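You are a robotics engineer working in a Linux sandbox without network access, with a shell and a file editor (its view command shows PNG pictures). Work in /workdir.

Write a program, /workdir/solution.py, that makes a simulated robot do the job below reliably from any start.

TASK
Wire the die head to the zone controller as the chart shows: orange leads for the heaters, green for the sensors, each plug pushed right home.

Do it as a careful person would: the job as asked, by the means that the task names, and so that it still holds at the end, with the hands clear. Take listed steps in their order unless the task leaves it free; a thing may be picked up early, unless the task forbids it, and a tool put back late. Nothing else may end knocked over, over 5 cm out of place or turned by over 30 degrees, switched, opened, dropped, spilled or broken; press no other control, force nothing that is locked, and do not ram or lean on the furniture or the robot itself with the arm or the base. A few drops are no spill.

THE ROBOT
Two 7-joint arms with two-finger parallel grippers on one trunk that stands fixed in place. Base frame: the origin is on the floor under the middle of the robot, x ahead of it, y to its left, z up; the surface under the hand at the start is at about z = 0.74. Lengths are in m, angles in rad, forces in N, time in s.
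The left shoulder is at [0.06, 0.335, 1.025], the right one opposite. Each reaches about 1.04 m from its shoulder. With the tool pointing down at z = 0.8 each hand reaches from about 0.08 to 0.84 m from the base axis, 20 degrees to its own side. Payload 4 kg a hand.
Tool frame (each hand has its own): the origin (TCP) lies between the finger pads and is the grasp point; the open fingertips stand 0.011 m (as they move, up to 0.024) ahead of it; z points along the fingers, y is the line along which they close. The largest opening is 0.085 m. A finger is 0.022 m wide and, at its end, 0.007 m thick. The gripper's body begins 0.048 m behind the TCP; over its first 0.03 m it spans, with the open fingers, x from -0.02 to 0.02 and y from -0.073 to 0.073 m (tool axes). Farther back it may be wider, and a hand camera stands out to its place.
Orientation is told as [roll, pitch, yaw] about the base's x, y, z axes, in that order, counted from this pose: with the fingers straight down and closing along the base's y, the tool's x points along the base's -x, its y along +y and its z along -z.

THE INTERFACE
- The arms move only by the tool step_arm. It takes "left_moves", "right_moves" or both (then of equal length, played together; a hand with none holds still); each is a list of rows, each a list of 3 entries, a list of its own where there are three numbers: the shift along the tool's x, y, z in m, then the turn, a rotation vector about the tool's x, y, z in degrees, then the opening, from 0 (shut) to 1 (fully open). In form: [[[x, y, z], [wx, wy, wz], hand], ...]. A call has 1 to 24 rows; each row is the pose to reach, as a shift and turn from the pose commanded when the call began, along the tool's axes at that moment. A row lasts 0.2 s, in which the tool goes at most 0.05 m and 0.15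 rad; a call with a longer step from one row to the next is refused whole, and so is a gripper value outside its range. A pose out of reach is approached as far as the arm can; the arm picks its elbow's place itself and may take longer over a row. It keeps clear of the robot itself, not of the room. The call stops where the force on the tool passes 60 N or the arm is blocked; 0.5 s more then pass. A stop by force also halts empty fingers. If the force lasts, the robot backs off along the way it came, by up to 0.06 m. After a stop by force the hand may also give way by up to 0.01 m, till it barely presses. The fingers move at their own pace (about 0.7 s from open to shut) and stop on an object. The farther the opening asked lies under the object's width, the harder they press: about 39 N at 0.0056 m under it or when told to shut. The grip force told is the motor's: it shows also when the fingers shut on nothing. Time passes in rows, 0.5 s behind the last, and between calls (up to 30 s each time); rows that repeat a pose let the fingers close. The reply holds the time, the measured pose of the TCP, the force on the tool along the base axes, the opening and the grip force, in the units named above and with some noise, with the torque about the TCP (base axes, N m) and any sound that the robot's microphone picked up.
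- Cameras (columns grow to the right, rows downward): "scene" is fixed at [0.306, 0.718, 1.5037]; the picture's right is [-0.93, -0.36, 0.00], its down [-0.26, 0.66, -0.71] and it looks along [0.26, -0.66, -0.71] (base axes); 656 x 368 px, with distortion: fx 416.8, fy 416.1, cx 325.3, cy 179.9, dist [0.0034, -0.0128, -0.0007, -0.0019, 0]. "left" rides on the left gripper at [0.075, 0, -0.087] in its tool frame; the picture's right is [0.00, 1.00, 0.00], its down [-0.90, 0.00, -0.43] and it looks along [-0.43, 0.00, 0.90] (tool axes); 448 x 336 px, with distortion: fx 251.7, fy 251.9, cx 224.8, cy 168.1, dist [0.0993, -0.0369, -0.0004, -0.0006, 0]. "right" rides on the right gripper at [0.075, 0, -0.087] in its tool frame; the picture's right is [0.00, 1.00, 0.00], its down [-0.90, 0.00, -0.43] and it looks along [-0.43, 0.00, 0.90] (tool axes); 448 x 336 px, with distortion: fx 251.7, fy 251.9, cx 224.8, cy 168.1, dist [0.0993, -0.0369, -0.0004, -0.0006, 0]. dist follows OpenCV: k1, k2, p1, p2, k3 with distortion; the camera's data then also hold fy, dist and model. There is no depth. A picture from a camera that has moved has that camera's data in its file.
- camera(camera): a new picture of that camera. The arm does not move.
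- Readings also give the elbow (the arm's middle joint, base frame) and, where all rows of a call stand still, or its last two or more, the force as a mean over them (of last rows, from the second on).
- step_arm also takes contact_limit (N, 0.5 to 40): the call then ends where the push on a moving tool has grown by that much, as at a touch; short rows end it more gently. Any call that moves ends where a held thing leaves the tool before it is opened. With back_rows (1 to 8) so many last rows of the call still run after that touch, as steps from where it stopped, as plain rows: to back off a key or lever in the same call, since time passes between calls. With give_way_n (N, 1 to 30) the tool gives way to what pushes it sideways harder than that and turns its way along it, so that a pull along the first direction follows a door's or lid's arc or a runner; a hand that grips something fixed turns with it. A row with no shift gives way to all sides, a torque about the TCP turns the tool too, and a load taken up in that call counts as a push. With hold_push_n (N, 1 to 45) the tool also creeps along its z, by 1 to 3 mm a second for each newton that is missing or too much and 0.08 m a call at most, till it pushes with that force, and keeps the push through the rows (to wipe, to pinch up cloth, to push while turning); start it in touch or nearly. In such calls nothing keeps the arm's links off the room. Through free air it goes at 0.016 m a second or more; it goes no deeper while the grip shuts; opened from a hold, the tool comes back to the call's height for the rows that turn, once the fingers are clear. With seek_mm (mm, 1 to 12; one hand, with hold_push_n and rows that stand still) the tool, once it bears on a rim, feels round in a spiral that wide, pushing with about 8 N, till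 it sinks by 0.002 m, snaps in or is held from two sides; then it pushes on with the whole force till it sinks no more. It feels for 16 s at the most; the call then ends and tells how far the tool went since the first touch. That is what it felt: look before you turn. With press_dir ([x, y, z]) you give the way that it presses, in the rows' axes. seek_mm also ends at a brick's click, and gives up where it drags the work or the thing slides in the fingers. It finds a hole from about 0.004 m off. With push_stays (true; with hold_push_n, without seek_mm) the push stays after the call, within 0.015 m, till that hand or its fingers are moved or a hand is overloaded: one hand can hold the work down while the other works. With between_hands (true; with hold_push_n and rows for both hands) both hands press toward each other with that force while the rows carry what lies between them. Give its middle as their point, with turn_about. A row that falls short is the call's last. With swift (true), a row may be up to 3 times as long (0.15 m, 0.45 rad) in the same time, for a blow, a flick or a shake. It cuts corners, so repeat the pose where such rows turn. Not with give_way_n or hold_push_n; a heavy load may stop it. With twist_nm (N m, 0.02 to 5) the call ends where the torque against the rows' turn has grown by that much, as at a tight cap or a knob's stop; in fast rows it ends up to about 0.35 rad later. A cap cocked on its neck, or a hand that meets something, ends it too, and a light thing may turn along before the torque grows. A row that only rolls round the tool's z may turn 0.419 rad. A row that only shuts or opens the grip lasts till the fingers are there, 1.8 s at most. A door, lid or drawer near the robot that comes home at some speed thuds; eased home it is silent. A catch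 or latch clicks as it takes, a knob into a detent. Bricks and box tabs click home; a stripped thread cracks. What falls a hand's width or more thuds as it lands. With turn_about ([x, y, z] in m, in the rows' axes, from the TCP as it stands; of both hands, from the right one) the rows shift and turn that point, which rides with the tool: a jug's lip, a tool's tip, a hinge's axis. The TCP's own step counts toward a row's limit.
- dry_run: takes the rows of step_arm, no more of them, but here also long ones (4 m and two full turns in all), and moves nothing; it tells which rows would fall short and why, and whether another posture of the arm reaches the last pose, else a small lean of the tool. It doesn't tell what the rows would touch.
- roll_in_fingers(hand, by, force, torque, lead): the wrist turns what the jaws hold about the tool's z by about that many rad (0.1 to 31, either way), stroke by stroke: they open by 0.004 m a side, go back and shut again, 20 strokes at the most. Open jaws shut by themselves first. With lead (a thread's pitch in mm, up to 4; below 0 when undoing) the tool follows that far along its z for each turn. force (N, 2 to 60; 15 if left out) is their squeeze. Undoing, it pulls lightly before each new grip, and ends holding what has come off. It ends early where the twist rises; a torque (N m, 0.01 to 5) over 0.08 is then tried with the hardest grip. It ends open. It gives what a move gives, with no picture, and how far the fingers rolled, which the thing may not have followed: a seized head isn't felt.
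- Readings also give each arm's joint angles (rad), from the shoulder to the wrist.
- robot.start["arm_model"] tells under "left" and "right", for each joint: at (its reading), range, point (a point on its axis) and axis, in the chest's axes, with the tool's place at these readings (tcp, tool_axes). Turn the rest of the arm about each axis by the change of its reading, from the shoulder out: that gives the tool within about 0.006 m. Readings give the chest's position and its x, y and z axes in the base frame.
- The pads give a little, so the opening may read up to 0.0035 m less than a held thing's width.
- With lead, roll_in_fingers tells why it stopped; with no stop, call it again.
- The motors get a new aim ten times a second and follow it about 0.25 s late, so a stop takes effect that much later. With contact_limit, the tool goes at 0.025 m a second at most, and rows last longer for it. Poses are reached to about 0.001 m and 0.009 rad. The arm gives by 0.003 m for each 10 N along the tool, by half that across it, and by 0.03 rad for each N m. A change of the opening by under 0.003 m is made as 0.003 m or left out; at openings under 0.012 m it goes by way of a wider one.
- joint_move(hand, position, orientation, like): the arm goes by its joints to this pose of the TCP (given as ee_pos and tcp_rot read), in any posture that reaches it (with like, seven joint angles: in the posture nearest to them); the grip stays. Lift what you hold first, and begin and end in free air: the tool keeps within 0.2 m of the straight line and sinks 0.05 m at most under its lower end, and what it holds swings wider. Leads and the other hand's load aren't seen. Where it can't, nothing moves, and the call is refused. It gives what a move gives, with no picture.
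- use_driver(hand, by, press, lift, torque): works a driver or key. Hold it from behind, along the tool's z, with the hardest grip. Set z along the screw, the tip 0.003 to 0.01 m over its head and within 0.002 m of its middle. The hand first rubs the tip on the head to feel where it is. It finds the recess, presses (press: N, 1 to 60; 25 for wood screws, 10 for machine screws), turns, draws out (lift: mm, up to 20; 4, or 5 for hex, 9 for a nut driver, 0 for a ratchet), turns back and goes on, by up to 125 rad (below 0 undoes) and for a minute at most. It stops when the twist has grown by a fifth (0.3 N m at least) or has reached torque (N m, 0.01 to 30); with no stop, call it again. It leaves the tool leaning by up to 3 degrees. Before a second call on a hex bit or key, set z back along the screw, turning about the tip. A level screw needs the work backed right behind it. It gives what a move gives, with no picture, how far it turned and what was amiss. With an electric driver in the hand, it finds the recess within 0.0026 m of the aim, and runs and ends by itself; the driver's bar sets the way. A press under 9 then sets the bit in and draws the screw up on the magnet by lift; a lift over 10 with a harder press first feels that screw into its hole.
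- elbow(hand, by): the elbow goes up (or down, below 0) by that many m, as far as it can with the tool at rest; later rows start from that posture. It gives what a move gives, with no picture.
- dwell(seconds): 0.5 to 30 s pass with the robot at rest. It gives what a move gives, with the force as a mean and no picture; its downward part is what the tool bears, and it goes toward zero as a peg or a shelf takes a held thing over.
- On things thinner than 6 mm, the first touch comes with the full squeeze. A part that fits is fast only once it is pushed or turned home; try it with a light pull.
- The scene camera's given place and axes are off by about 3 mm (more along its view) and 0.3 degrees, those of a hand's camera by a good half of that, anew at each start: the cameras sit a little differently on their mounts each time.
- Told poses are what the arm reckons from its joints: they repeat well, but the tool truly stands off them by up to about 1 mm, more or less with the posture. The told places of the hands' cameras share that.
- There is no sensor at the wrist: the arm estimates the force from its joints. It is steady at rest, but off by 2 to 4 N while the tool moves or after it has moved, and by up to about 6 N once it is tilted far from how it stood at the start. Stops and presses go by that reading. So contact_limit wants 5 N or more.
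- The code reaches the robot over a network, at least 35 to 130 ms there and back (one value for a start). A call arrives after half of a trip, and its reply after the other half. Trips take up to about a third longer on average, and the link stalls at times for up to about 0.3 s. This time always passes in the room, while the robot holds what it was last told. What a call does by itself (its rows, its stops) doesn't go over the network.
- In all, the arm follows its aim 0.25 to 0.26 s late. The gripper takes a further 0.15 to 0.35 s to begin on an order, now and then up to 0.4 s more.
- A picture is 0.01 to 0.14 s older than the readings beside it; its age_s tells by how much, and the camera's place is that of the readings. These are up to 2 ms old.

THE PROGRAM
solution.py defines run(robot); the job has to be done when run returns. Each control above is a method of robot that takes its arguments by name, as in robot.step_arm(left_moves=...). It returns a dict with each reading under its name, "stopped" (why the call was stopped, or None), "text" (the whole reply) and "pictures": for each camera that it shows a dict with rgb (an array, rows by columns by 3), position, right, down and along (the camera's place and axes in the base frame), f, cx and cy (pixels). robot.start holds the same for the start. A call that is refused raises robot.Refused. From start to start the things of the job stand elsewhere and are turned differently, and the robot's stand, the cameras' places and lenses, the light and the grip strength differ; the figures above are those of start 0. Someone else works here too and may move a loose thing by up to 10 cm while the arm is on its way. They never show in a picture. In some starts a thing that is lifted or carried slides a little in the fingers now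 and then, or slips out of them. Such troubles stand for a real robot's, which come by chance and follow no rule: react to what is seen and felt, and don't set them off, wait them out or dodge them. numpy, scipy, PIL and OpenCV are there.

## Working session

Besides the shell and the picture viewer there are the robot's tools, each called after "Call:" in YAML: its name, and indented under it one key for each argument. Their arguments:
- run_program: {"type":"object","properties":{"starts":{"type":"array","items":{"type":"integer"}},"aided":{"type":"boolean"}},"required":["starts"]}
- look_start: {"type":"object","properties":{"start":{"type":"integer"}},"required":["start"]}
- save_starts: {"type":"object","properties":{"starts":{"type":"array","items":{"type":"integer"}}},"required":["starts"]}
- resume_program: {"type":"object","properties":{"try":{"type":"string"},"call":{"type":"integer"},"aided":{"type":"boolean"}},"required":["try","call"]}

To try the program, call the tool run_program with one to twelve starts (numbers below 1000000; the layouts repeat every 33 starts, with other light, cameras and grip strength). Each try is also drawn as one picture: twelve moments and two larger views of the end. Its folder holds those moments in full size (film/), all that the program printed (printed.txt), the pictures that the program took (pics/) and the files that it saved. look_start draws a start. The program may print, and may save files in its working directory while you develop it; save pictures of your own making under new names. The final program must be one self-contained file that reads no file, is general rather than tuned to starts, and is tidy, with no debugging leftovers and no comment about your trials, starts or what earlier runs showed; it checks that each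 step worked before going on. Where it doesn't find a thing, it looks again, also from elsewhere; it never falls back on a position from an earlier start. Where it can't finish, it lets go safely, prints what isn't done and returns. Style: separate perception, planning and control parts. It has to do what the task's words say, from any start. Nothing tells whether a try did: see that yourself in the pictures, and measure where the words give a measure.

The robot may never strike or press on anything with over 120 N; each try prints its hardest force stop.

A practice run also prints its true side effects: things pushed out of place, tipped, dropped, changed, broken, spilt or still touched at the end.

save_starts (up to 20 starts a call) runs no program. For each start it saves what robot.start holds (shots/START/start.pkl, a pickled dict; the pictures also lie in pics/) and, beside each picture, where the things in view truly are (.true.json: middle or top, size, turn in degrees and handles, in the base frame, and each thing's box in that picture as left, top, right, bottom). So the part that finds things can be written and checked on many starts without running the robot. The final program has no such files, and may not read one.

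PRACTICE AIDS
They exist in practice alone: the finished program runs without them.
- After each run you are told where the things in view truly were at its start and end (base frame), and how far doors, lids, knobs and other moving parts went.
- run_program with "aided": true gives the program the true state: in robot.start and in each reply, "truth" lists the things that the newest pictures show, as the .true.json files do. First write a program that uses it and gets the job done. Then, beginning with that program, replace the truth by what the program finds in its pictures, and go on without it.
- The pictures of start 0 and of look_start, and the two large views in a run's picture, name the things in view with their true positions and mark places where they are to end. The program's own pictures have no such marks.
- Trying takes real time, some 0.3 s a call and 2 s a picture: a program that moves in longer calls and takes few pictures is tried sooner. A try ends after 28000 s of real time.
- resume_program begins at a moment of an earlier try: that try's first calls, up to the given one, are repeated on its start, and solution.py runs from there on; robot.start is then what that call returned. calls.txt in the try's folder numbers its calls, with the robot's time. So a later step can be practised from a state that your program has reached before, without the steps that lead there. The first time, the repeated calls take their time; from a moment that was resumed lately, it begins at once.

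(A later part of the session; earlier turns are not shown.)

```bash
cd /workdir; python3 dev/build.py; ls runs | tail -20; cat dev/src/00_head.py dev/src/01_dbg.py dev/src/80_job.py
```

```text
2002 lines
019_start45
019_start46
019_start47
019_start49
019_start50
019_start72
019_start73
019_start85
020_start106
020_start33
020_start34
020_start38
020_start41
020_start43
020_start48
020_start51
020_start68
020_start69
020_start75
020_start77
"""Wires the die head to the zone controller as the chart shows.

Perception finds the socket panels, reads the chart and the labels, and finds the plugs and their cords.
Planning picks the next plug, its socket and a hand with room to grasp it.
Control carries the plug over, pushes it home and checks that it is fast.
Lengths are in m, angles in rad and forces in N; places are in the base frame unless noted.
"""
import functools
import itertools
from dataclasses import dataclass, field, replace

import cv2
import numpy as np
from scipy import ndimage
from scipy.optimize import least_squares, linear_sum_assignment, minimize
from scipy.spatial import cKDTree
from scipy.spatial.transform import Rotation

# ----------------------------------------------------------------------------------------------------------------------
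# Dimensions of the parts, and geometry
# ----------------------------------------------------------------------------------------------------------------------

HANDS = ("left", "right")
SIDE = {"left": 1.0, "right": -1.0}
SHOULDER = {hand: np.array([0.06, SIDE[hand] * 0.335, 1.025]) for hand in HANDS}
UP = np.array([0.0, 0.0, 1.0])
TOOL_DOWN = np.diag([-1.0, 1.0, -1.0])
CAMERA_ON_TOOL = np.array([0.075, 0.0, -0.087])

ROUGH_TABLE_Z = 0.74
SOCKET_HEIGHT = 0.0503
SOCKET_PITCH = 0.046
SOCKET_COUNT = 6
BOX_SIZE = np.array([0.125, 0.30, 0.12])
CORD_WIDTH = 0.004
CORD_LENGTH = 0.53
FULL_OPENING = 0.085


@dataclass(frozen=True, eq=False)
class Kind:
    """A kind of lead. Its plug's frame lies in the middle of the body, with x toward the pins."""
    name: str
    warmth_sign: float
    is_round: bool
    half_width: float
    half_height: float
    pins: tuple
    pin_radius: float
    half_length: float = 0.0138
    pin_length: float = 0.0122
    tail_length: float = 0.0243

    @property
    def other(self):
        return SENSOR if self is HEATER else HEATER


HEATER = Kind("heater", 1.0, True, 0.009, 0.009, (0.0,), 0.0043)
SENSOR = Kind("sensor", -1.0, False, 0.0125, 0.007, (-0.0055, 0.0055), 0.002)
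KINDS = (HEATER, SENSOR)


def heading(yaw):
    return np.array([np.cos(yaw), np.sin(yaw), 0.0])


def wrapped(angle):
    return (angle + np.pi) % (2 * np.pi) - np.pi


def turned(yaw=0.0, pitch=0.0, roll=0.0):
    """Axes rolled about x, then pitched (x rising), then turned about the vertical."""
    return Rotation.from_euler("xyz", [roll, -pitch, yaw]).as_matrix()


def tool_axes(yaw=0.0, lean=0.0):
    """Tool axes with the fingers down, leaning toward the heading `yaw`."""
    return turned(yaw, lean) @ TOOL_DOWN


@dataclass
class Pose:
    position: np.ndarray
    axes: np.ndarray

    def to_base(self, points):
        return np.asarray(points) @ self.axes.T + self.position

    def to_local(self, points):
        return (np.asarray(points) - self.position) @ self.axes

    def shifted(self, shift):
        return Pose(self.position + shift, self.axes)

    def backed(self, distance):
        """A tool's pose, drawn back along its fingers."""
        return self.shifted(-distance * self.axes[:, 2])

    def times(self, other):
        return Pose(self.to_base(other.position), self.axes @ other.axes)

    def inverse(self):
        return Pose(-self.position @ self.axes, self.axes.T)

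    def toward(self, other, share):
        turn = Rotation.from_matrix(self.axes.T @ other.axes).as_rotvec()
        return Pose(self.position + share * (other.position - self.position),
                    self.axes @ Rotation.from_rotvec(share * turn).as_matrix())

    def distance(self, other):
        return float(np.linalg.norm(self.position - other.position))

    def angle(self, other):
        return float(Rotation.from_matrix(self.axes.T @ other.axes).magnitude())

    @property
    def yaw(self):
        return float(np.arctan2(self.axes[1, 0], self.axes[0, 0]))

    @property
    def pitch(self):
        return float(np.arcsin(np.clip(self.axes[2, 0], -1.0, 1.0)))

    @property
    def lean(self):
        """How far a tool's fingers are from pointing straight down."""
        return float(np.arccos(np.clip(-self.axes[2, 2], -1.0, 1.0)))


def camera_at(place, lean):
    """The tool pose that puts the hand's camera at this place."""
    axes = tool_axes(lean=lean)
    return Pose(np.array(place) - axes @ CAMERA_ON_TOOL, axes)


def fingertip_depth(opening):
    """How far the fingertips stand ahead of the TCP; they swing on links 0.057 long."""
    return np.sqrt(0.057 ** 2 - (opening / 2 - 0.0058) ** 2) - 0.0326


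def gripper_blocks(opening):
    """The gripper as blocks in the tool frame: three for a finger, then the body with the camera.

    Each block runs between two rectangles (z, x from, x to, y from, y to) and has its mirror image at -y.
    """
    tip, inner = fingertip_depth(opening), opening / 2
    finger = [(tip, -0.011, 0.011, inner, inner + 0.008), (tip - 0.036, -0.0115, 0.0115, inner, inner + 0.014),
              (tip - 0.046, -0.0175, 0.0175, inner - 0.002, inner + 0.032),
              (-0.062, -0.02, 0.02, 0.45 * inner, 0.065 + 0.2 * inner), (-0.1, -0.02, 0.02, 0.0, 0.06)]
    return np.array([*zip(finger, finger[1:]),
                     ((-0.048, -0.018, 0.018, 0.0, 0.02), (-0.1, -0.02, 0.02, 0.0, 0.04)),
                     ((-0.1, -0.04, 0.04, 0.0, 0.042), (-0.25, -0.04, 0.04, 0.0, 0.042)),
                     ((-0.082, -0.056, -0.03, 0.0, 0.02), (-0.12, -0.056, -0.03, 0.0, 0.02)),
                     ((-0.084, 0.065, 0.098, 0.0, 0.017), (-0.12, 0.04, 0.098, 0.0, 0.017)),
                     ((-0.135, 0.04, 0.082, 0.0, 0.05), (-0.172, 0.04, 0.082, 0.0, 0.05))])


def gripper_gap(tool, opening, points):
    """About how near the points come to the gripper and to the space between its fingers; below 0 if inside."""
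    local = tool.to_local(points)
    x, y, z = local[np.all(np.abs(local - (0.0, 0.0, -0.1)) < (0.13, 0.11, 0.17), axis=1)].T
    gap = 0.03
    for front, back in gripper_blocks(opening):
        share = np.clip((z - front[0]) / (back[0] - front[0]), 0.0, 1.0)
        _, x_from, x_to, _, y_to = front[:, None] + share * (back - front)[:, None]
        beyond = np.max([z - front[0], back[0] - z, x_from - x, x - x_to, np.abs(y) - y_to], axis=0)
        gap = beyond.min(initial=gap)
    return gap


def round_part(*ends):
    """The corners of a round part that runs along x between these (x, radius)."""
    angles = np.linspace(0, 2 * np.pi, 12, endpoint=False)
    return np.array([(x, radius * np.cos(angle), radius * np.sin(angle)) for x, radius in ends for angle in angles])


@functools.cache
def plug_body(kind):
    """The corners of a plug's body, in the plug's frame."""
    corners = round_part((-1, 1), (1, 1)) if kind.is_round else np.array(list(itertools.product((-1, 1), repeat=3)))
    return corners * (kind.half_length, kind.half_width, kind.half_height)


def lowest_point(kind, pose):
    """The height of a plug's lowest point, on its body or at the tips of its pins."""
    tips = round_part((kind.half_length + kind.pin_length, kind.pin_radius))
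    return pose.to_base(np.r_[plug_body(kind), tips])[:, 2].min()


@functools.cache
def plug_tail(kind):
    """The corners of the black boot behind a plug's body, and those of the first bit of cord."""
    return (round_part((-kind.half_length, 0.0039), (-kind.tail_length, 0.0027)),
            round_part((-kind.tail_length, CORD_WIDTH / 2), (-kind.tail_length - 0.006, CORD_WIDTH / 2)))


class Trouble(Exception):
    """Something that the job needs can't be found or done."""


import pickle, time, os, traceback
np.set_printoptions(precision=4, suppress=True, linewidth=220)
VERBOSE = False
TEST_PUSH = ()
DBG = {"file": None, "log": [], "t": 0.0, "n": 0, "truth": [], "notes": []}
def debug(*a):
    if DBG["file"] == "off": return
    print("[%.0f #%d]" % (DBG["t"], DBG["n"]), *[round(float(x), 4) if isinstance(x, (float, np.floating)) else x for x in a], file=DBG["file"], flush=True)
def note(tag, data):
    DBG["notes"].append((DBG["n"], tag, pickle.dumps(plain(data))))
def plain(x):
    if isinstance(x, Pose): return ("pose", x.position, x.axes)
    if isinstance(x, Kind): return x.name
    if isinstance(x, (list, tuple)): return [plain(y) for y in x]
    if isinstance(x, dict): return {k: plain(y) for k, y in x.items()}
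    return x
class Spy:
    def __init__(s, robot):
        s.robot, s.start, s.Refused = robot, robot.start, robot.Refused
        DBG["file"] = open("dbg.txt", "w")
    def __getattr__(s, name):
        def call(**kw):
            r = getattr(s.robot, name)(**kw)
            DBG["n"] += 1
            DBG["t"] = r.get("t", DBG["t"])
            if name == "camera": DBG["truth"] = r.get("truth", [])
            e = {k: v for k, v in r.items() if k not in ("pictures", "truth")}
            if name == "camera": e["truth"] = r.get("truth", []); e["pictures"] = {c: {k: v for k, v in p.items() if k != "rgb"} for c, p in r["pictures"].items()}
            DBG["log"].append((DBG["n"], name, kw, e))
            if r.get("stopped") or r.get("heard"): debug("  ~", name, r.get("stopped"), r.get("heard"))
            return r
        return call
def dump():
    pickle.dump({"log": DBG["log"], "notes": DBG["notes"]}, open("log.pkl", "wb"))
def truth_of(kind, place):
    T = [t for t in DBG["truth"] if t["name"].endswith(kind.name + " plug")]
    return min(T, key=lambda t: np.linalg.norm(np.array(t["centre"]) - place)) if T else None
def versus(kind, pose):
    t = truth_of(kind, pose.position)
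    if t is None: return ""
    return "truth-est %s yaw %.0f tilt %s" % (np.round(pose.to_local(t["centre"]) * 1000, 1), np.degrees(wrapped(np.radians(t["yaw"] + 90) - pose.yaw)), t.get("tilt"))


# ----------------------------------------------------------------------------------------------------------------------
# The job
# ----------------------------------------------------------------------------------------------------------------------

class Job:
    MOST_MOVES, MOST_IDLE_LOOKS, MOST_EXTRA_PUSHES = 60, 3, 4
    # How far from home a plug may seem to be, by the number of extra pushes that it has had.
    HOME_TOLERANCES = (0.0012, 0.0012, 0.0015, 0.002, 0.002)
    MOST_MOVES = 36  #DBG
    # Tool poses as (x, y, z, yaw, lean), angles in degrees: in the base frame for the first look, else in a panel's.
    FIRST_LOOKS = [(0.48, 0.18, 0.95, 0, 28), (0.4, 0.22, 1.05, 0, 20), (0.4, 0.35, 1.0, -15, 25),
                   (0.55, 0.2, 1.05, 0, 25)]
    PANEL_LOOKS = [(-0.12, 0.0, 0.11, 0, 42), (-0.09, 0.05, 0.07, -28, 20), (-0.09, -0.05, 0.07, 28, 20),
                   (-0.05, 0.0, 0.1, 0, 8)]
    LABEL_LOOKS = [(-0.14, 0.0, 0.12, 0, 45), (-0.11, 0.0, 0.09, 0, 45)]
    CHART_LOOKS = [(-0.04, 0.0, 0.35, 0, 52), (-0.01, 0.03, 0.33, 0, 55), (-0.08, -0.04, 0.32, 0, 58)]
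    # Places of the left camera as (x, y, z, lean) from the middle of the panels. The last of the usual ones is also
    # where a hand waits.
    USUAL_STATIONS = [(-0.27, 0.14, 0.33, 2), (-0.15, 0.27, 0.29, -12), (-0.27, 0.42, 0.33, 12)]
    EXTRA_STATIONS = [(-0.16, 0.48, 0.25, 12), (-0.17, 0.14, 0.22, 5), (-0.27, 0.3, 0.26, -20), USUAL_STATIONS[-1]]

    def __init__(self, robot):
        self.arms = Arms(robot)
        self.bench = None

    def run(self):
        self.get_bearings()
        idle_looks = 0
        for _ in range(self.MOST_MOVES):
            self.survey(thorough=idle_looks > 0)
            if idle_looks < self.MOST_IDLE_LOOKS and not all(socket.plug for socket in self.bench.sockets):
                idle_looks = 0 if self.make_a_move() else idle_looks + 1
            elif self.inspect():
                return
        raise Trouble("too many tries have failed")

    def look_from(self, stops):
        self.arms.asked_opening = dict.fromkeys(HANDS, FULL_OPENING)
        self.arms.move(stops)
        return [self.arms.look(hand) for hand in stops]

    def look_at(self, panels, x, y, z, yaw, lean):
        pose = Pose(np.array([x, y, z]), tool_axes(np.radians(yaw), np.radians(lean)))
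        return self.look_from({hand: [panel.pose.times(pose)] for hand, panel in zip(HANDS, panels)})

    def get_bearings(self):
        panels, label_views = self.locate_panels()
        self.bench = Bench(panels, self.consult_chart(panels, label_views))
        note("calib", [self.arms.mount_errors, [p.pose for p in panels]])  #DBG
        self.arms.move({hand: [Pose(np.array([0.38, SIDE[hand] * 0.42, 1.06]), TOOL_DOWN)] for hand in HANDS})

    def locate_panels(self):
        """The two panels, and a view of the labels on each. Also sets the hand cameras' mounting right."""
        for x, y, z, yaw, lean in self.FIRST_LOOKS:
            views = self.look_from({hand: [Pose(np.array([x, side * y, z]),
                                                tool_axes(side * np.radians(yaw), np.radians(lean)))]
                                    for hand, side in SIDE.items()})
            panels = find_panels(views)
            if panels:
                close_views = [view for place in self.PANEL_LOOKS for view in self.look_at(panels, *place)]
                mount_errors = calibrate(views + close_views, panels)
                if mount_errors:
                    self.arms.mount_errors = mount_errors
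                    return panels, close_views[:2]
        raise Trouble("the sockets of the controller and the die head were not found")

    def consult_chart(self, panels, label_views):
        for chart_place, label_place in zip(self.CHART_LOOKS, [None, *self.LABEL_LOOKS]):
            if label_place:
                label_views = self.look_at(panels, *label_place)
            self.arms.move({"right": [Pose(np.array([0.38, -0.42, 1.06]), TOOL_DOWN)]})
            chart = read_chart(*self.look_at(panels[:1], *chart_place), label_views, panels)
            if chart:
                return chart
        raise Trouble("the chart could not be read")

    def survey(self, thorough):
        """Brings the bench up to date, looking from more places where a plug is missed."""
        bench, views = self.bench, []
        for hand in HANDS:
            self.arms.take_work_posture(hand)
        for stations in (self.USUAL_STATIONS, self.EXTRA_STATIONS):
            new = [view for stops in survey_stations(bench, stations) for view in self.look_from(stops)]
            if not views:
                bench.check_sockets(new)
            for view in new:
                bench.hide_fixtures(view)
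            views += new
            if bench.track_plugs(views) and not thorough:
                break
        bench.track_cords(views)
        bench.pair_plugs()
        note("survey", [len(views), [[p.kind, p.pose, bench.sockets.index(p.socket) if p.socket else None, p.cord, p.is_seen, bench.plugs.index(p.partner) if p.partner else None] for p in bench.plugs], [bench.cords[k].astype(np.float32) for k in KINDS]])  #DBG
        if len(views) > 6: debug("EXTRA survey", len(bench.plugs), [bench.plugs.index(p) for p in bench.loose_plugs() if not p.is_seen])  #DBG

    def make_a_move(self):
        """Tries the best of the planned moves that the arm can reach. Tells whether there was one."""
        for move in plan_moves(self.bench)[:30]:
            grip = move.grip
            stops = [grip.tool.backed(0.09).shifted(0.06 * UP), grip.way_in()[2], grip.tool,
                     *route(self.bench, move), move.end]
            debug("== plug", self.bench.plugs.index(move.plug), move.plug.kind.name, self.bench.middle.to_local(move.plug.pose.position)[:2].round(3), round(np.degrees(move.plug.pose.yaw)), "->", self.bench.sockets.index(move.socket) if move.socket else self.bench.middle.to_local(move.end.position)[:2].round(3), move.hand, "lean", round(np.degrees(move.grip.tool.lean)), "entry", (turned(-move.grip.tool.yaw - np.pi) @ move.grip.entry * 1000).round()[:2] + 0, "CORD" * move.grip.is_on_cord + "PIN" * int(0.005 < move.grip.width < 0.016 and not is_on_edge(move.plug.pose)), "risk %.2f cost %.2f" % (move.grip.risk, move.cost))  #DBG
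            if self.arms.can_reach(move.hand, stops):
                note("move", [self.bench.plugs.index(move.plug), move.hand, move.grip.tool, move.grip.entry, move.end])  #DBG
                if not Handling(self.arms, self.bench, move.hand, move.plug).carry_out(move):
                    debug("FAILED")  #DBG
                    move.plug.failed_grips.append(grip)
                self.arms.move({move.hand: survey_stations(self.bench, self.USUAL_STATIONS)[0][move.hand]})
                return True
        return False

    def inspect(self):
        """Looks down on all plugs and pushes in those that may not be right home. Tells whether none was left."""
        bench = self.bench
        above = camera_at([-0.09, 0.0, 0.2], np.radians(15))
        views = self.look_from({hand: [panel.pose.times(above)] for hand, panel in zip(HANDS, bench.panels)})
        note("inspect", None)  #DBG
        self.wait()
        none_left = True
        for view, sockets in zip(views, (bench.sockets[:SOCKET_COUNT], bench.sockets[SOCKET_COUNT:])):
            for socket, (way_out, beside) in zip(sockets, seated_offsets(view, sockets)):
                if np.isnan(way_out):
                    socket.is_checked = socket.extra_pushes > 0
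                else:
                    socket.is_checked = max(way_out, abs(beside)) < self.HOME_TOLERANCES[socket.extra_pushes]
                if socket.extra_pushes == 0 and bench.sockets.index(socket) in TEST_PUSH: socket.is_checked = False  #DBG
                if socket.plug and not socket.is_checked and socket.extra_pushes < self.MOST_EXTRA_PUSHES:
                    none_left = False
                    hand, lean = easiest_push(socket)
                    Handling(self.arms, bench, hand, socket.plug).push_again(socket, np.fmax(way_out, 0.0), lean)
                    self.wait()
        return none_left

    def wait(self):
        self.arms.move(survey_stations(self.bench, self.USUAL_STATIONS)[-1])

    def let_go_safely(self):
        """Lays down whatever a hand still holds, and clears the hands away."""
        for hand in HANDS if self.bench else ():
            handling = Handling(self.arms, self.bench, hand, None)
            if self.arms.asked_opening[hand] == 0.0:
                over = lifted(self.bench, handling.tool)
                handling.go(over, pace=0.025, contact_limit=Handling.MOST_TUG)
                handling.put_down(over.shifted(-0.085 * UP))
            elif handling.tool.position[2] < self.bench.table_z + 0.15:
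                handling.withdraw()

    def undone(self):
        """What is left of the job, in words."""
        if not self.bench:
            return ["no lead is plugged in"]
        return [f"the plug in {socket.name} is not known to be right home" if socket.plug else f"{socket.name} is empty"
                for socket in self.bench.sockets if not (socket.plug and socket.is_checked)]


def run(robot):
    robot = Spy(robot)  #DBG
    job = Job(robot)
    try:
        job.run()
    except (Trouble, robot.Refused) as trouble:
        print("Stopped:", trouble)
        job.let_go_safely()
    except Exception:  #DBG
        debug(traceback.format_exc()); print(traceback.format_exc()[-300:])  #DBG
    dump()  #DBG
    print("fails", sum(len(p.failed_grips) for p in job.bench.plugs), "shifts", sum(p.times_shifted for p in job.bench.plugs), "extra pushes", sum(s.extra_pushes for s in job.bench.sockets))  #DBG
    undone = job.undone()
    if len(undone) > 2: undone = [u for u in undone if "empty" in u]  #DBG
    print("Not done: " + "; ".join(undone) if undone else "All plugs are home.")
```

Call:
run_program:
  starts: [110,102,82,83,78,79,70,71,74,76,80,81]
  aided: true

```text
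start 110: the program ran to its end; ended at 1790 s after 1023 calls; force stops 0; side effects: none; picture: runs/021_start110/film.png
truly, at the start (base frame, m): orange heater lead middle [0.481, 0.327, 0.744]; orange heater plug middle [0.622, 0.321, 0.749], turned -98.0 degrees; orange heater plug middle [0.61, 0.234, 0.749], turned -98.0 degrees; green sensor lead middle [0.416, 0.149, 0.743]; green sensor plug middle [0.532, 0.255, 0.747], turned -60.0 degrees; green sensor plug middle [0.564, 0.174, 0.747], turned -70.0 degrees; orange heater lead middle [0.4, 0.05, 0.743]; orange heater plug middle [0.541, 0.112, 0.749], turned -83.0 degrees; orange heater plug middle [0.552, 0.025, 0.749], turned -83.0 degrees; green sensor lead middle [0.458, -0.092, 0.743]; green sensor plug middle [0.595, -0.021, 0.747], turned -79.0 degrees; green sensor plug middle [0.611, -0.106, 0.747], turned -79.0 degrees; orange heater lead middle [0.42, -0.263, 0.743]; orange heater plug middle [0.529, -0.153, 0.749], turned -62.0 degrees; orange heater plug middle [0.567, -0.229, 0.749], turned -63.0 degrees; green sensor lead middle [0.482, -0.319, 0.743]
truly, at the end (base frame, m): orange heater lead middle [0.547, 0.056, 0.799]; orange heater plug middle [0.651, 0.183, 0.79], turned -89.0 degrees; orange heater plug middle [0.652, -0.045, 0.79], turned -90.0 degrees; green sensor lead middle [0.528, 0.093, 0.761]; green sensor plug middle [0.652, 0.228, 0.79], turned -87.0 degrees; green sensor plug middle [0.432, 0.013, 0.754], turned 77.0 degrees; orange heater lead middle [0.56, 0.06, 0.766]; orange heater plug middle [0.65, 0.275, 0.79], turned -89.0 degrees; orange heater plug middle [0.652, -0.137, 0.79], turned -91.0 degrees; green sensor lead middle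 [0.525, -0.009, 0.762]; green sensor plug middle [0.652, 0.137, 0.79], turned -90.0 degrees; green sensor plug middle [0.652, -0.091, 0.79], turned -90.0 degrees; orange heater lead middle [0.53, -0.076, 0.764]; orange heater plug middle [0.652, 0.091, 0.79], turned -90.0 degrees; orange heater plug middle [0.652, -0.229, 0.79], turned -90.0 degrees; green sensor lead middle [0.497, -0.196, 0.752]
Stopped: too many tries have failed
fails 16 shifts 10 extra pushes 0
Not done: sensor socket 3 of the controller is empty; sensor socket 2 of the die head is empty

start 102: the program ran to its end; ended at 1046 s after 708 calls; force stops 0; side effects: none; picture: runs/021_start102/film.png
truly, at the start (base frame, m): orange heater lead middle [0.495, 0.319, 0.743]; orange heater plug middle [0.633, 0.387, 0.749], turned -80.0 degrees; orange heater plug middle [0.647, 0.301, 0.749], turned -80.0 degrees; green sensor lead middle [0.441, 0.165, 0.743]; green sensor plug middle [0.593, 0.192, 0.747], turned -96.0 degrees; green sensor plug middle [0.584, 0.107, 0.747], turned -96.0 degrees; orange heater lead middle [0.467, 0.02, 0.743]; orange heater plug middle [0.614, 0.066, 0.749], turned -89.0 degrees; orange heater plug middle [0.615, -0.021, 0.749], turned -89.0 degrees; green sensor lead middle [0.468, -0.101, 0.743]; green sensor plug middle [0.618, -0.069, 0.747], turned -94.0 degrees; green sensor plug middle [0.612, -0.155, 0.747], turned -94.0 degrees; orange heater lead middle [0.381, -0.227, 0.743]; orange heater plug middle [0.532, -0.199, 0.749], turned -96.0 degrees; orange heater plug middle [0.523, -0.285, 0.749], turned -96.0 degrees; green sensor lead middle [0.529, -0.503, 0.743]
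truly, at the end (base frame, m): orange heater lead middle [0.54, 0.02, 0.765]; orange heater plug middle [0.652, 0.133, 0.79], turned -90.0 degrees; green sensor lead middle [0.57, -0.023, 0.768]; green sensor plug middle [0.653, 0.179, 0.79], turned -90.0 degrees; green sensor plug middle [0.652, -0.233, 0.79], turned -90.0 degrees; orange heater lead middle [0.56, 0.022, 0.764]; orange heater plug middle [0.652, 0.225, 0.79], turned -89.0 degrees; orange heater plug middle [0.652, -0.187, 0.79], turned -90.0 degrees; green sensor lead middle [0.543, 0.03, 0.757]; green sensor plug middle [0.652, 0.087, 0.79], turned -90.0 degrees; green sensor plug middle [0.652, -0.141, 0.79], turned -90.0 degrees; orange heater lead middle [0.529, -0.119, 0.763]; orange heater plug middle [0.652, 0.041, 0.79], turned -90.0 degrees; orange heater plug middle [0.652, -0.279, 0.79], turned -90.0 degrees; green sensor lead middle [0.53, -0.163, 0.763]; green sensor plug middle [0.652, -0.005, 0.79], turned -90.0 degrees
fails 1 shifts 5 extra pushes 2
All plugs are home.

start 82: the program ran to its end; ended at 1061 s after 725 calls; force stops 0; side effects: none; picture: runs/021_start82/film.png
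truly, at the start (base frame, m): orange heater lead middle [0.471, 0.408, 0.743]; orange heater plug middle [0.604, 0.484, 0.749], turned -77.0 degrees; orange heater plug middle [0.624, 0.399, 0.749], turned -77.0 degrees; green sensor lead middle [0.469, 0.269, 0.743]; green sensor plug middle [0.621, 0.294, 0.747], turned -97.0 degrees; green sensor plug middle [0.611, 0.209, 0.747], turned -97.0 degrees; orange heater lead middle [0.457, 0.076, 0.744]; orange heater plug middle [0.587, 0.152, 0.749], turned -79.0 degrees; orange heater plug middle [0.604, 0.066, 0.749], turned -79.0 degrees; green sensor lead middle [0.357, 0.1, 0.742]; green sensor plug middle [0.508, 0.133, 0.747], turned -94.0 degrees; green sensor plug middle [0.502, 0.047, 0.747], turned -94.0 degrees; orange heater lead middle [0.425, -0.117, 0.743]; orange heater plug middle [0.577, -0.095, 0.749], turned -98.0 degrees; orange heater plug middle [0.564, -0.18, 0.749], turned -98.0 degrees; green sensor lead middle [0.384, -0.241, 0.743]
truly, at the end (base frame, m): orange heater lead middle [0.561, 0.117, 0.778]; orange heater plug middle [0.652, -0.087, 0.79], turned -90.0 degrees; orange heater plug middle [0.652, 0.325, 0.79], turned -90.0 degrees; green sensor lead middle [0.555, 0.072, 0.771]; green sensor plug middle [0.653, 0.279, 0.79], turned -90.0 degrees; green sensor plug middle [0.652, -0.133, 0.79], turned -90.0 degrees; orange heater lead middle [0.519, 0.107, 0.759]; orange heater plug middle [0.652, 0.233, 0.789], turned -90.0 degrees; orange heater plug middle [0.652, 0.005, 0.79], turned -90.0 degrees; green sensor lead middle [0.518, 0.077, 0.758]; green sensor plug middle [0.652, 0.187, 0.79], turned -90.0 degrees; green sensor plug middle [0.652, -0.041, 0.79],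 turned -90.0 degrees; orange heater lead middle [0.53, -0.022, 0.762]; orange heater plug middle [0.652, 0.141, 0.79], turned -90.0 degrees; orange heater plug middle [0.652, -0.179, 0.79], turned -90.0 degrees; green sensor lead middle [0.546, -0.063, 0.779]
fails 1 shifts 4 extra pushes 3
All plugs are home.

start 83: the program ran to its end; ended at 992 s after 633 calls; force stops 0; side effects: none; picture: runs/021_start83/film.png
truly, at the start (base frame, m): orange heater lead middle [0.47, 0.325, 0.743]; orange heater plug middle [0.622, 0.346, 0.749], turned -99.0 degrees; orange heater plug middle [0.609, 0.26, 0.749], turned -99.0 degrees; green sensor lead middle [0.515, 0.179, 0.743]; green sensor plug middle [0.666, 0.209, 0.747], turned -95.0 degrees; green sensor plug middle [0.659, 0.123, 0.747], turned -95.0 degrees; orange heater lead middle [0.504, 0.054, 0.743]; orange heater plug middle [0.656, 0.074, 0.749], turned -99.0 degrees; orange heater plug middle [0.643, -0.011, 0.749], turned -99.0 degrees; green sensor lead middle [0.47, -0.095, 0.743]; green sensor plug middle [0.622, -0.074, 0.747], turned -99.0 degrees; green sensor plug middle [0.609, -0.159, 0.747], turned -99.0 degrees; orange heater lead middle [0.528, -0.328, 0.744]; orange heater plug middle [0.66, -0.257, 0.749], turned -83.0 degrees; orange heater plug middle [0.671, -0.343, 0.749], turned -83.0 degrees; green sensor lead middle [0.445, -0.362, 0.743]
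truly, at the end (base frame, m): orange heater lead middle [0.565, 0.016, 0.762]; orange heater plug middle [0.702, 0.133, 0.79], turned -90.0 degrees; orange heater plug middle [0.702, -0.095, 0.79], turned -90.0 degrees; green sensor lead middle [0.61, -0.029, 0.766]; green sensor plug middle [0.702, 0.179, 0.79], turned -90.0 degrees; green sensor plug middle [0.702, -0.233, 0.79], turned -90.0 degrees; orange heater lead middle [0.608, 0.014, 0.764]; orange heater plug middle [0.702, 0.225, 0.79], turned -90.0 degrees; orange heater plug middle [0.702, -0.187, 0.79], turned -91.0 degrees; green sensor lead middle [0.569, -0.027, 0.756]; green sensor plug middle [0.702, 0.087, 0.79], turned -90.0 degrees; green sensor plug middle [0.702, -0.141, 0.79], turned -90.0 degrees; orange heater lead middle [0.585, -0.125, 0.757]; orange heater plug middle [0.702, 0.041, 0.79], turned -90.0 degrees; orange heater plug middle [0.702, -0.279, 0.79], turned -90.0 degrees; green sensor lead middle [0.579, -0.165, 0.764]
fails 0 shifts 4 extra pushes 1
All plugs are home.

start 78: the program ran to its end; ended at 882 s after 583 calls; force stops 0; side effects: none; picture: runs/021_start78/film.png
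truly, at the start (base frame, m): orange heater lead middle [0.46, 0.372, 0.743]; orange heater plug middle [0.613, 0.362, 0.749], turned -110.0 degrees; orange heater plug middle [0.583, 0.281, 0.749], turned -110.0 degrees; green sensor lead middle [0.471, 0.143, 0.743]; green sensor plug middle [0.613, 0.202, 0.747], turned -84.0 degrees; green sensor plug middle [0.623, 0.116, 0.747], turned -84.0 degrees; orange heater lead middle [0.428, -0.023, 0.743]; orange heater plug middle [0.551, 0.069, 0.749], turned -70.0 degrees; orange heater plug middle [0.582, -0.012, 0.749], turned -70.0 degrees; green sensor lead middle [0.431, -0.134, 0.743]; green sensor plug middle [0.577, -0.084, 0.747], turned -87.0 degrees; green sensor plug middle [0.581, -0.17, 0.747], turned -87.0 degrees; orange heater lead middle [0.376, -0.289, 0.743]; orange heater plug middle [0.5, -0.199, 0.749], turned -70.0 degrees; orange heater plug middle [0.529, -0.28, 0.749], turned -70.0 degrees; green sensor lead middle [0.49, -0.468, 0.743]
truly, at the end (base frame, m): orange heater lead middle [0.56, 0.02, 0.773]; orange heater plug middle [0.652, -0.187, 0.79], turned -90.0 degrees; orange heater plug middle [0.652, 0.225, 0.79], turned -90.0 degrees; green sensor lead middle [0.556, -0.027, 0.768]; green sensor plug middle [0.652, 0.179, 0.79], turned -90.0 degrees; green sensor plug middle [0.652, -0.233, 0.79], turned -90.0 degrees; orange heater lead middle [0.517, 0.017, 0.758]; orange heater plug middle [0.652, 0.133, 0.79], turned -90.0 degrees; orange heater plug middle [0.652, -0.095, 0.79], turned -90.0 degrees; green sensor lead middle [0.518, -0.026, 0.757]; green sensor plug middle [0.652, 0.087, 0.79], turned -90.0 degrees; green sensor plug middle [0.652, -0.141, 0.79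], turned -90.0 degrees; orange heater lead middle [0.529, -0.118, 0.765]; orange heater plug middle [0.652, 0.041, 0.79], turned -90.0 degrees; orange heater plug middle [0.652, -0.279, 0.79], turned -90.0 degrees; green sensor lead middle [0.53, -0.164, 0.765]
fails 0 shifts 3 extra pushes 0
All plugs are home.

start 79: the program ran to its end; ended at 1091 s after 667 calls; force stops 0; side effects: none; picture: runs/021_start79/film.png
truly, at the start (base frame, m): orange heater lead middle [0.576, 0.391, 0.743]; orange heater plug middle [0.702, 0.479, 0.749], turned -72.0 degrees; orange heater plug middle [0.729, 0.396, 0.749], turned -72.0 degrees; green sensor lead middle [0.426, 0.213, 0.743]; green sensor plug middle [0.552, 0.301, 0.747], turned -71.0 degrees; green sensor plug middle [0.58, 0.219, 0.747], turned -71.0 degrees; orange heater lead middle [0.452, 0.08, 0.743]; orange heater plug middle [0.579, 0.162, 0.749], turned -75.0 degrees; orange heater plug middle [0.606, 0.085, 0.749], turned -73.0 degrees; green sensor lead middle [0.459, 0.052, 0.745]; green sensor plug middle [0.608, 0.027, 0.747], turned -122.0 degrees; green sensor plug middle [0.574, -0.053, 0.747], turned -111.0 degrees; orange heater lead middle [0.452, -0.182, 0.743]; orange heater plug middle [0.598, -0.132, 0.749], turned -88.0 degrees; orange heater plug middle [0.601, -0.219, 0.749], turned -88.0 degrees; green sensor lead middle [0.558, -0.363, 0.743]
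truly, at the end (base frame, m): orange heater lead middle [0.56, 0.119, 0.772]; orange heater plug middle [0.652, -0.087, 0.79], turned -90.0 degrees; orange heater plug middle [0.652, 0.325, 0.789], turned -90.0 degrees; green sensor lead middle [0.556, 0.073, 0.77]; green sensor plug middle [0.653, 0.279, 0.79], turned -90.0 degrees; green sensor plug middle [0.652, -0.133, 0.79], turned -90.0 degrees; orange heater lead middle [0.526, 0.084, 0.759]; orange heater plug middle [0.652, 0.233, 0.79], turned -90.0 degrees; orange heater plug middle [0.652, 0.005, 0.79], turned -90.0 degrees; green sensor lead middle [0.54, 0.077, 0.761]; green sensor plug middle [0.652, -0.041, 0.79], turned -90.0 degrees; green sensor plug middle [0.652, 0.187, 0.79], turned -90.0 degrees; orange heater lead middle [0.529, -0.019, 0.762]; orange heater plug middle [0.652, 0.141, 0.79], turned -90.0 degrees; orange heater plug middle [0.652, -0.179, 0.79], turned -90.0 degrees; green sensor lead middle [0.542, -0.065, 0.775]
fails 0 shifts 5 extra pushes 1
All plugs are home.

start 70: the program ran to its end; ended at 1257 s after 793 calls; force stops 0; side effects: none; picture: runs/021_start70/film.png
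truly, at the start (base frame, m): orange heater lead middle [0.563, 0.612, 0.743]; orange heater plug middle [0.71, 0.567, 0.749], turned -123.0 degrees; orange heater plug middle [0.662, 0.495, 0.749], turned -124.0 degrees; green sensor lead middle [0.377, 0.295, 0.743]; green sensor plug middle [0.52, 0.351, 0.747], turned -85.0 degrees; green sensor plug middle [0.528, 0.266, 0.747], turned -85.0 degrees; orange heater lead middle [0.375, 0.18, 0.743]; orange heater plug middle [0.523, 0.22, 0.749], turned -91.0 degrees; orange heater plug middle [0.521, 0.133, 0.749], turned -91.0 degrees; green sensor lead middle [0.383, 0.03, 0.743]; green sensor plug middle [0.529, 0.076, 0.747], turned -89.0 degrees; green sensor plug middle [0.531, -0.01, 0.747], turned -89.0 degrees; orange heater lead middle [0.297, -0.024, 0.742]; orange heater plug middle [0.445, 0.012, 0.749], turned -92.0 degrees; orange heater plug middle [0.442, -0.071, 0.749], turned -92.0 degrees; green sensor lead middle [0.541, -0.231, 0.743]
truly, at the end (base frame, m): orange heater lead middle [0.509, 0.169, 0.777]; orange heater plug middle [0.602, -0.037, 0.79], turned -90.0 degrees; orange heater plug middle [0.602, 0.375, 0.79], turned -90.0 degrees; green sensor lead middle [0.466, 0.12, 0.761]; green sensor plug middle [0.602, 0.237, 0.79], turned -90.0 degrees; green sensor plug middle [0.602, 0.009, 0.79], turned -90.0 degrees; orange heater lead middle [0.467, 0.169, 0.758]; orange heater plug middle [0.602, 0.283, 0.79], turned -90.0 degrees; orange heater plug middle [0.602, 0.055, 0.79], turned -90.0 degrees; green sensor lead middle [0.507, 0.124, 0.765]; green sensor plug middle [0.603, 0.329, 0.79], turned -90.0 degrees; green sensor plug middle [0.602, -0.083, 0.79], turned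 -90.0 degrees; orange heater lead middle [0.479, 0.03, 0.761]; orange heater plug middle [0.602, 0.191, 0.79], turned -90.0 degrees; orange heater plug middle [0.602, -0.129, 0.79], turned -90.0 degrees; green sensor lead middle [0.492, -0.015, 0.776]
fails 0 shifts 7 extra pushes 3
All plugs are home.

start 71: the program ran to its end; ended at 895 s after 577 calls; force stops 0; side effects: none; picture: runs/021_start71/film.png
truly, at the start (base frame, m): orange heater lead middle [0.47, 0.226, 0.743]; orange heater plug middle [0.579, 0.334, 0.749], turned -62.0 degrees; orange heater plug middle [0.62, 0.257, 0.749], turned -62.0 degrees; green sensor lead middle [0.441, 0.095, 0.743]; green sensor plug middle [0.586, 0.147, 0.747], turned -87.0 degrees; green sensor plug middle [0.591, 0.061, 0.747], turned -87.0 degrees; orange heater lead middle [0.457, -0.017, 0.743]; orange heater plug middle [0.608, 0.014, 0.749], turned -95.0 degrees; orange heater plug middle [0.6, -0.072, 0.749], turned -95.0 degrees; green sensor lead middle [0.378, -0.121, 0.743]; green sensor plug middle [0.532, -0.112, 0.747], turned -103.0 degrees; green sensor plug middle [0.513, -0.196, 0.747], turned -103.0 degrees; orange heater lead middle [0.359, -0.269, 0.743]; orange heater plug middle [0.514, -0.249, 0.749], turned -97.0 degrees; orange heater plug middle [0.495, -0.327, 0.749], turned -94.0 degrees; green sensor lead middle [0.386, -0.375, 0.743]
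truly, at the end (base frame, m): orange heater lead middle [0.534, -0.036, 0.77]; orange heater plug middle [0.652, -0.145, 0.79], turned -90.0 degrees; orange heater plug middle [0.652, 0.083, 0.79], turned -90.0 degrees; green sensor lead middle [0.527, -0.054, 0.76]; green sensor plug middle [0.652, 0.037, 0.79], turned -90.0 degrees; green sensor plug middle [0.652, -0.191, 0.79], turned -90.0 degrees; orange heater lead middle [0.561, -0.033, 0.768]; orange heater plug middle [0.652, 0.175, 0.79], turned -90.0 degrees; orange heater plug middle [0.652, -0.237, 0.79], turned -90.0 degrees; green sensor lead middle [0.559, -0.073, 0.767]; green sensor plug middle [0.652, 0.129, 0.79], turned -90.0 degrees; green sensor plug middle [0.652, -0.283, 0.79], turned -90.0 degrees; orange heater lead middle [0.556, -0.158, 0.772]; orange heater plug middle [0.652, -0.009, 0.79], turned -90.0 degrees; orange heater plug middle [0.652, -0.329, 0.79], turned -90.0 degrees; green sensor lead middle [0.543, -0.225, 0.769]
fails 0 shifts 3 extra pushes 0
All plugs are home.

start 74: the program ran to its end; ended at 1245 s after 800 calls; force stops 0; side effects: none; picture: runs/021_start74/film.png
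truly, at the start (base frame, m): orange heater lead middle [0.499, 0.286, 0.743]; orange heater plug middle [0.639, 0.348, 0.749], turned -82.0 degrees; orange heater plug middle [0.651, 0.263, 0.749], turned -82.0 degrees; green sensor lead middle [0.4, 0.105, 0.743]; green sensor plug middle [0.545, 0.158, 0.747], turned -81.0 degrees; green sensor plug middle [0.549, 0.071, 0.747], turned -86.0 degrees; orange heater lead middle [0.398, -0.013, 0.743]; orange heater plug middle [0.542, 0.025, 0.749], turned -84.0 degrees; orange heater plug middle [0.548, -0.06, 0.749], turned -96.0 degrees; green sensor lead middle [0.304, -0.15, 0.742]; green sensor plug middle [0.452, -0.107, 0.747], turned -89.0 degrees; green sensor plug middle [0.452, -0.193, 0.747], turned -90.0 degrees; orange heater lead middle [0.358, -0.261, 0.743]; orange heater plug middle [0.513, -0.253, 0.749], turned -105.0 degrees; orange heater plug middle [0.49, -0.337, 0.749], turned -105.0 degrees; green sensor lead middle [0.369, -0.416, 0.743]
truly, at the end (base frame, m): orange heater lead middle [0.488, -0.025, 0.764]; orange heater plug middle [0.602, -0.145, 0.79], turned -90.0 degrees; orange heater plug middle [0.602, 0.083, 0.79], turned -90.0 degrees; green sensor lead middle [0.507, -0.076, 0.764]; green sensor plug middle [0.602, 0.129, 0.79], turned -90.0 degrees; green sensor plug middle [0.602, -0.283, 0.79], turned -90.0 degrees; orange heater lead middle [0.508, -0.03, 0.764]; orange heater plug middle [0.602, 0.175, 0.791], turned -90.0 degrees; orange heater plug middle [0.602, -0.237, 0.79], turned -90.0 degrees; green sensor lead middle [0.506, -0.056, 0.777]; green sensor plug middle [0.602, 0.036, 0.79], turned -89.0 degrees; green sensor plug middle [0.602, -0.191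, 0.79], turned -90.0 degrees; orange heater lead middle [0.48, -0.17, 0.76]; orange heater plug middle [0.602, -0.009, 0.79], turned -90.0 degrees; orange heater plug middle [0.602, -0.329, 0.79], turned -90.0 degrees; green sensor lead middle [0.493, -0.217, 0.775]
fails 5 shifts 4 extra pushes 1
All plugs are home.

start 76: the program ran to its end; ended at 987 s after 652 calls; force stops 0; side effects: none; picture: runs/021_start76/film.png
truly, at the start (base frame, m): orange heater lead middle [0.492, 0.246, 0.744]; orange heater plug middle [0.604, 0.36, 0.749], turned -59.0 degrees; orange heater plug middle [0.635, 0.279, 0.749], turned -65.0 degrees; green sensor lead middle [0.52, 0.139, 0.744]; green sensor plug middle [0.66, 0.199, 0.747], turned -83.0 degrees; green sensor plug middle [0.672, 0.114, 0.747], turned -84.0 degrees; orange heater lead middle [0.458, 0.004, 0.743]; orange heater plug middle [0.605, 0.051, 0.749], turned -90.0 degrees; orange heater plug middle [0.606, -0.035, 0.749], turned -90.0 degrees; green sensor lead middle [0.497, -0.045, 0.743]; green sensor plug middle [0.644, -0.086, 0.747], turned -120.0 degrees; green sensor plug middle [0.6, -0.16, 0.747], turned -120.0 degrees; orange heater lead middle [0.517, -0.342, 0.743]; orange heater plug middle [0.65, -0.265, 0.749], turned -76.0 degrees; orange heater plug middle [0.67, -0.349, 0.749], turned -76.0 degrees; green sensor lead middle [0.376, -0.441, 0.74]
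truly, at the end (base frame, m): orange heater lead middle [0.616, 0.018, 0.771]; orange heater plug middle [0.702, -0.187, 0.79], turned -90.0 degrees; orange heater plug middle [0.702, 0.225, 0.79], turned -90.0 degrees; green sensor lead middle [0.606, -0.027, 0.771]; green sensor plug middle [0.702, 0.179, 0.79], turned -90.0 degrees; green sensor plug middle [0.702, -0.233, 0.79], turned -90.0 degrees; orange heater lead middle [0.569, 0.017, 0.758]; orange heater plug middle [0.702, 0.133, 0.79], turned -90.0 degrees; orange heater plug middle [0.702, -0.095, 0.79], turned -90.0 degrees; green sensor lead middle [0.589, -0.06, 0.764]; green sensor plug middle [0.702, 0.087, 0.79], turned -90.0 degrees; green sensor plug middle [0.702, -0.141, 0.79], turned -90.0 degrees; orange heater lead middle [0.58, -0.112, 0.762]; orange heater plug middle [0.702, 0.041, 0.79], turned -90.0 degrees; orange heater plug middle [0.702, -0.279, 0.79], turned -90.0 degrees; green sensor lead middle [0.579, -0.165, 0.766]
fails 0 shifts 5 extra pushes 1
All plugs are home.

start 80: the program ran to its end; ended at 1000 s after 664 calls; force stops 0; side effects: none; picture: runs/021_start80/film.png
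truly, at the start (base frame, m): orange heater lead middle [0.554, 0.349, 0.743]; orange heater plug middle [0.683, 0.432, 0.749], turned -74.0 degrees; orange heater plug middle [0.707, 0.348, 0.749], turned -74.0 degrees; green sensor lead middle [0.493, 0.198, 0.743]; green sensor plug middle [0.638, 0.26, 0.747], turned -80.0 degrees; green sensor plug middle [0.642, 0.174, 0.747], turned -83.0 degrees; orange heater lead middle [0.459, 0.081, 0.743]; orange heater plug middle [0.591, 0.124, 0.749], turned -93.0 degrees; orange heater plug middle [0.62, 0.043, 0.749], turned -95.0 degrees; green sensor lead middle [0.442, -0.087, 0.743]; green sensor plug middle [0.576, -0.012, 0.747], turned -76.0 degrees; green sensor plug middle [0.595, -0.096, 0.747], turned -76.0 degrees; orange heater lead middle [0.526, -0.249, 0.744]; orange heater plug middle [0.658, -0.172, 0.749], turned -81.0 degrees; orange heater plug middle [0.672, -0.258, 0.749], turned -81.0 degrees; green sensor lead middle [0.425, -0.202, 0.743]
truly, at the end (base frame, m): orange heater lead middle [0.578, 0.077, 0.777]; orange heater plug middle [0.702, -0.045, 0.79], turned -90.0 degrees; orange heater plug middle [0.702, 0.183, 0.79], turned -90.0 degrees; green sensor lead middle [0.607, 0.021, 0.768]; green sensor plug middle [0.702, 0.229, 0.79], turned -90.0 degrees; green sensor plug middle [0.702, -0.183, 0.79], turned -90.0 degrees; orange heater lead middle [0.613, 0.06, 0.767]; orange heater plug middle [0.702, 0.275, 0.79], turned -90.0 degrees; orange heater plug middle [0.702, -0.137, 0.79], turned -91.0 degrees; green sensor lead middle [0.569, 0.026, 0.757]; green sensor plug middle [0.702, 0.137, 0.79], turned -90.0 degrees; green sensor plug middle [0.702, -0.091, 0.79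], turned -90.0 degrees; orange heater lead middle [0.581, -0.074, 0.759]; orange heater plug middle [0.702, 0.091, 0.79], turned -90.0 degrees; orange heater plug middle [0.702, -0.229, 0.79], turned -90.0 degrees; green sensor lead middle [0.579, -0.115, 0.764]
fails 0 shifts 6 extra pushes 0
All plugs are home.

start 81: the program ran to its end; ended at 886 s after 569 calls; force stops 0; side effects: none; picture: runs/021_start81/film.png
truly, at the start (base frame, m): orange heater lead middle [0.408, 0.305, 0.744]; orange heater plug middle [0.531, 0.4, 0.749], turned -67.0 degrees; orange heater plug middle [0.56, 0.316, 0.749], turned -69.0 degrees; green sensor lead middle [0.403, 0.202, 0.743]; green sensor plug middle [0.54, 0.257, 0.747], turned -86.0 degrees; green sensor plug middle [0.559, 0.174, 0.747], turned -85.0 degrees; orange heater lead middle [0.431, 0.086, 0.743]; orange heater plug middle [0.584, 0.108, 0.749], turned -95.0 degrees; orange heater plug middle [0.57, 0.023, 0.749], turned -101.0 degrees; green sensor lead middle [0.374, -0.017, 0.743]; green sensor plug middle [0.523, -0.025, 0.747], turned -105.0 degrees; green sensor plug middle [0.503, -0.108, 0.747], turned -112.0 degrees; orange heater lead middle [0.461, -0.201, 0.743]; orange heater plug middle [0.609, -0.16, 0.749], turned -91.0 degrees; orange heater plug middle [0.608, -0.246, 0.749], turned -91.0 degrees; green sensor lead middle [0.392, -0.368, 0.743]
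truly, at the end (base frame, m): orange heater lead middle [0.564, 0.068, 0.778]; orange heater plug middle [0.652, -0.137, 0.79], turned -90.0 degrees; orange heater plug middle [0.652, 0.275, 0.79], turned -90.0 degrees; green sensor lead middle [0.556, 0.025, 0.77]; green sensor plug middle [0.652, 0.229, 0.79], turned -90.0 degrees; green sensor plug middle [0.652, -0.183, 0.79], turned -90.0 degrees; orange heater lead middle [0.516, 0.071, 0.759]; orange heater plug middle [0.652, 0.183, 0.79], turned -90.0 degrees; orange heater plug middle [0.652, -0.045, 0.79], turned -90.0 degrees; green sensor lead middle [0.517, 0.021, 0.758]; green sensor plug middle [0.652, 0.137, 0.79], turned -90.0 degrees; green sensor plug middle [0.652, -0.091, 0.79], turned -90.0 degrees; orange heater lead middle [0.529, -0.069, 0.761]; orange heater plug middle [0.652, 0.091, 0.79], turned -90.0 degrees; orange heater plug middle [0.652, -0.229, 0.79], turned -90.0 degrees; green sensor lead middle [0.54, -0.115, 0.779]
fails 0 shifts 2 extra pushes 0
All plugs are home.
```

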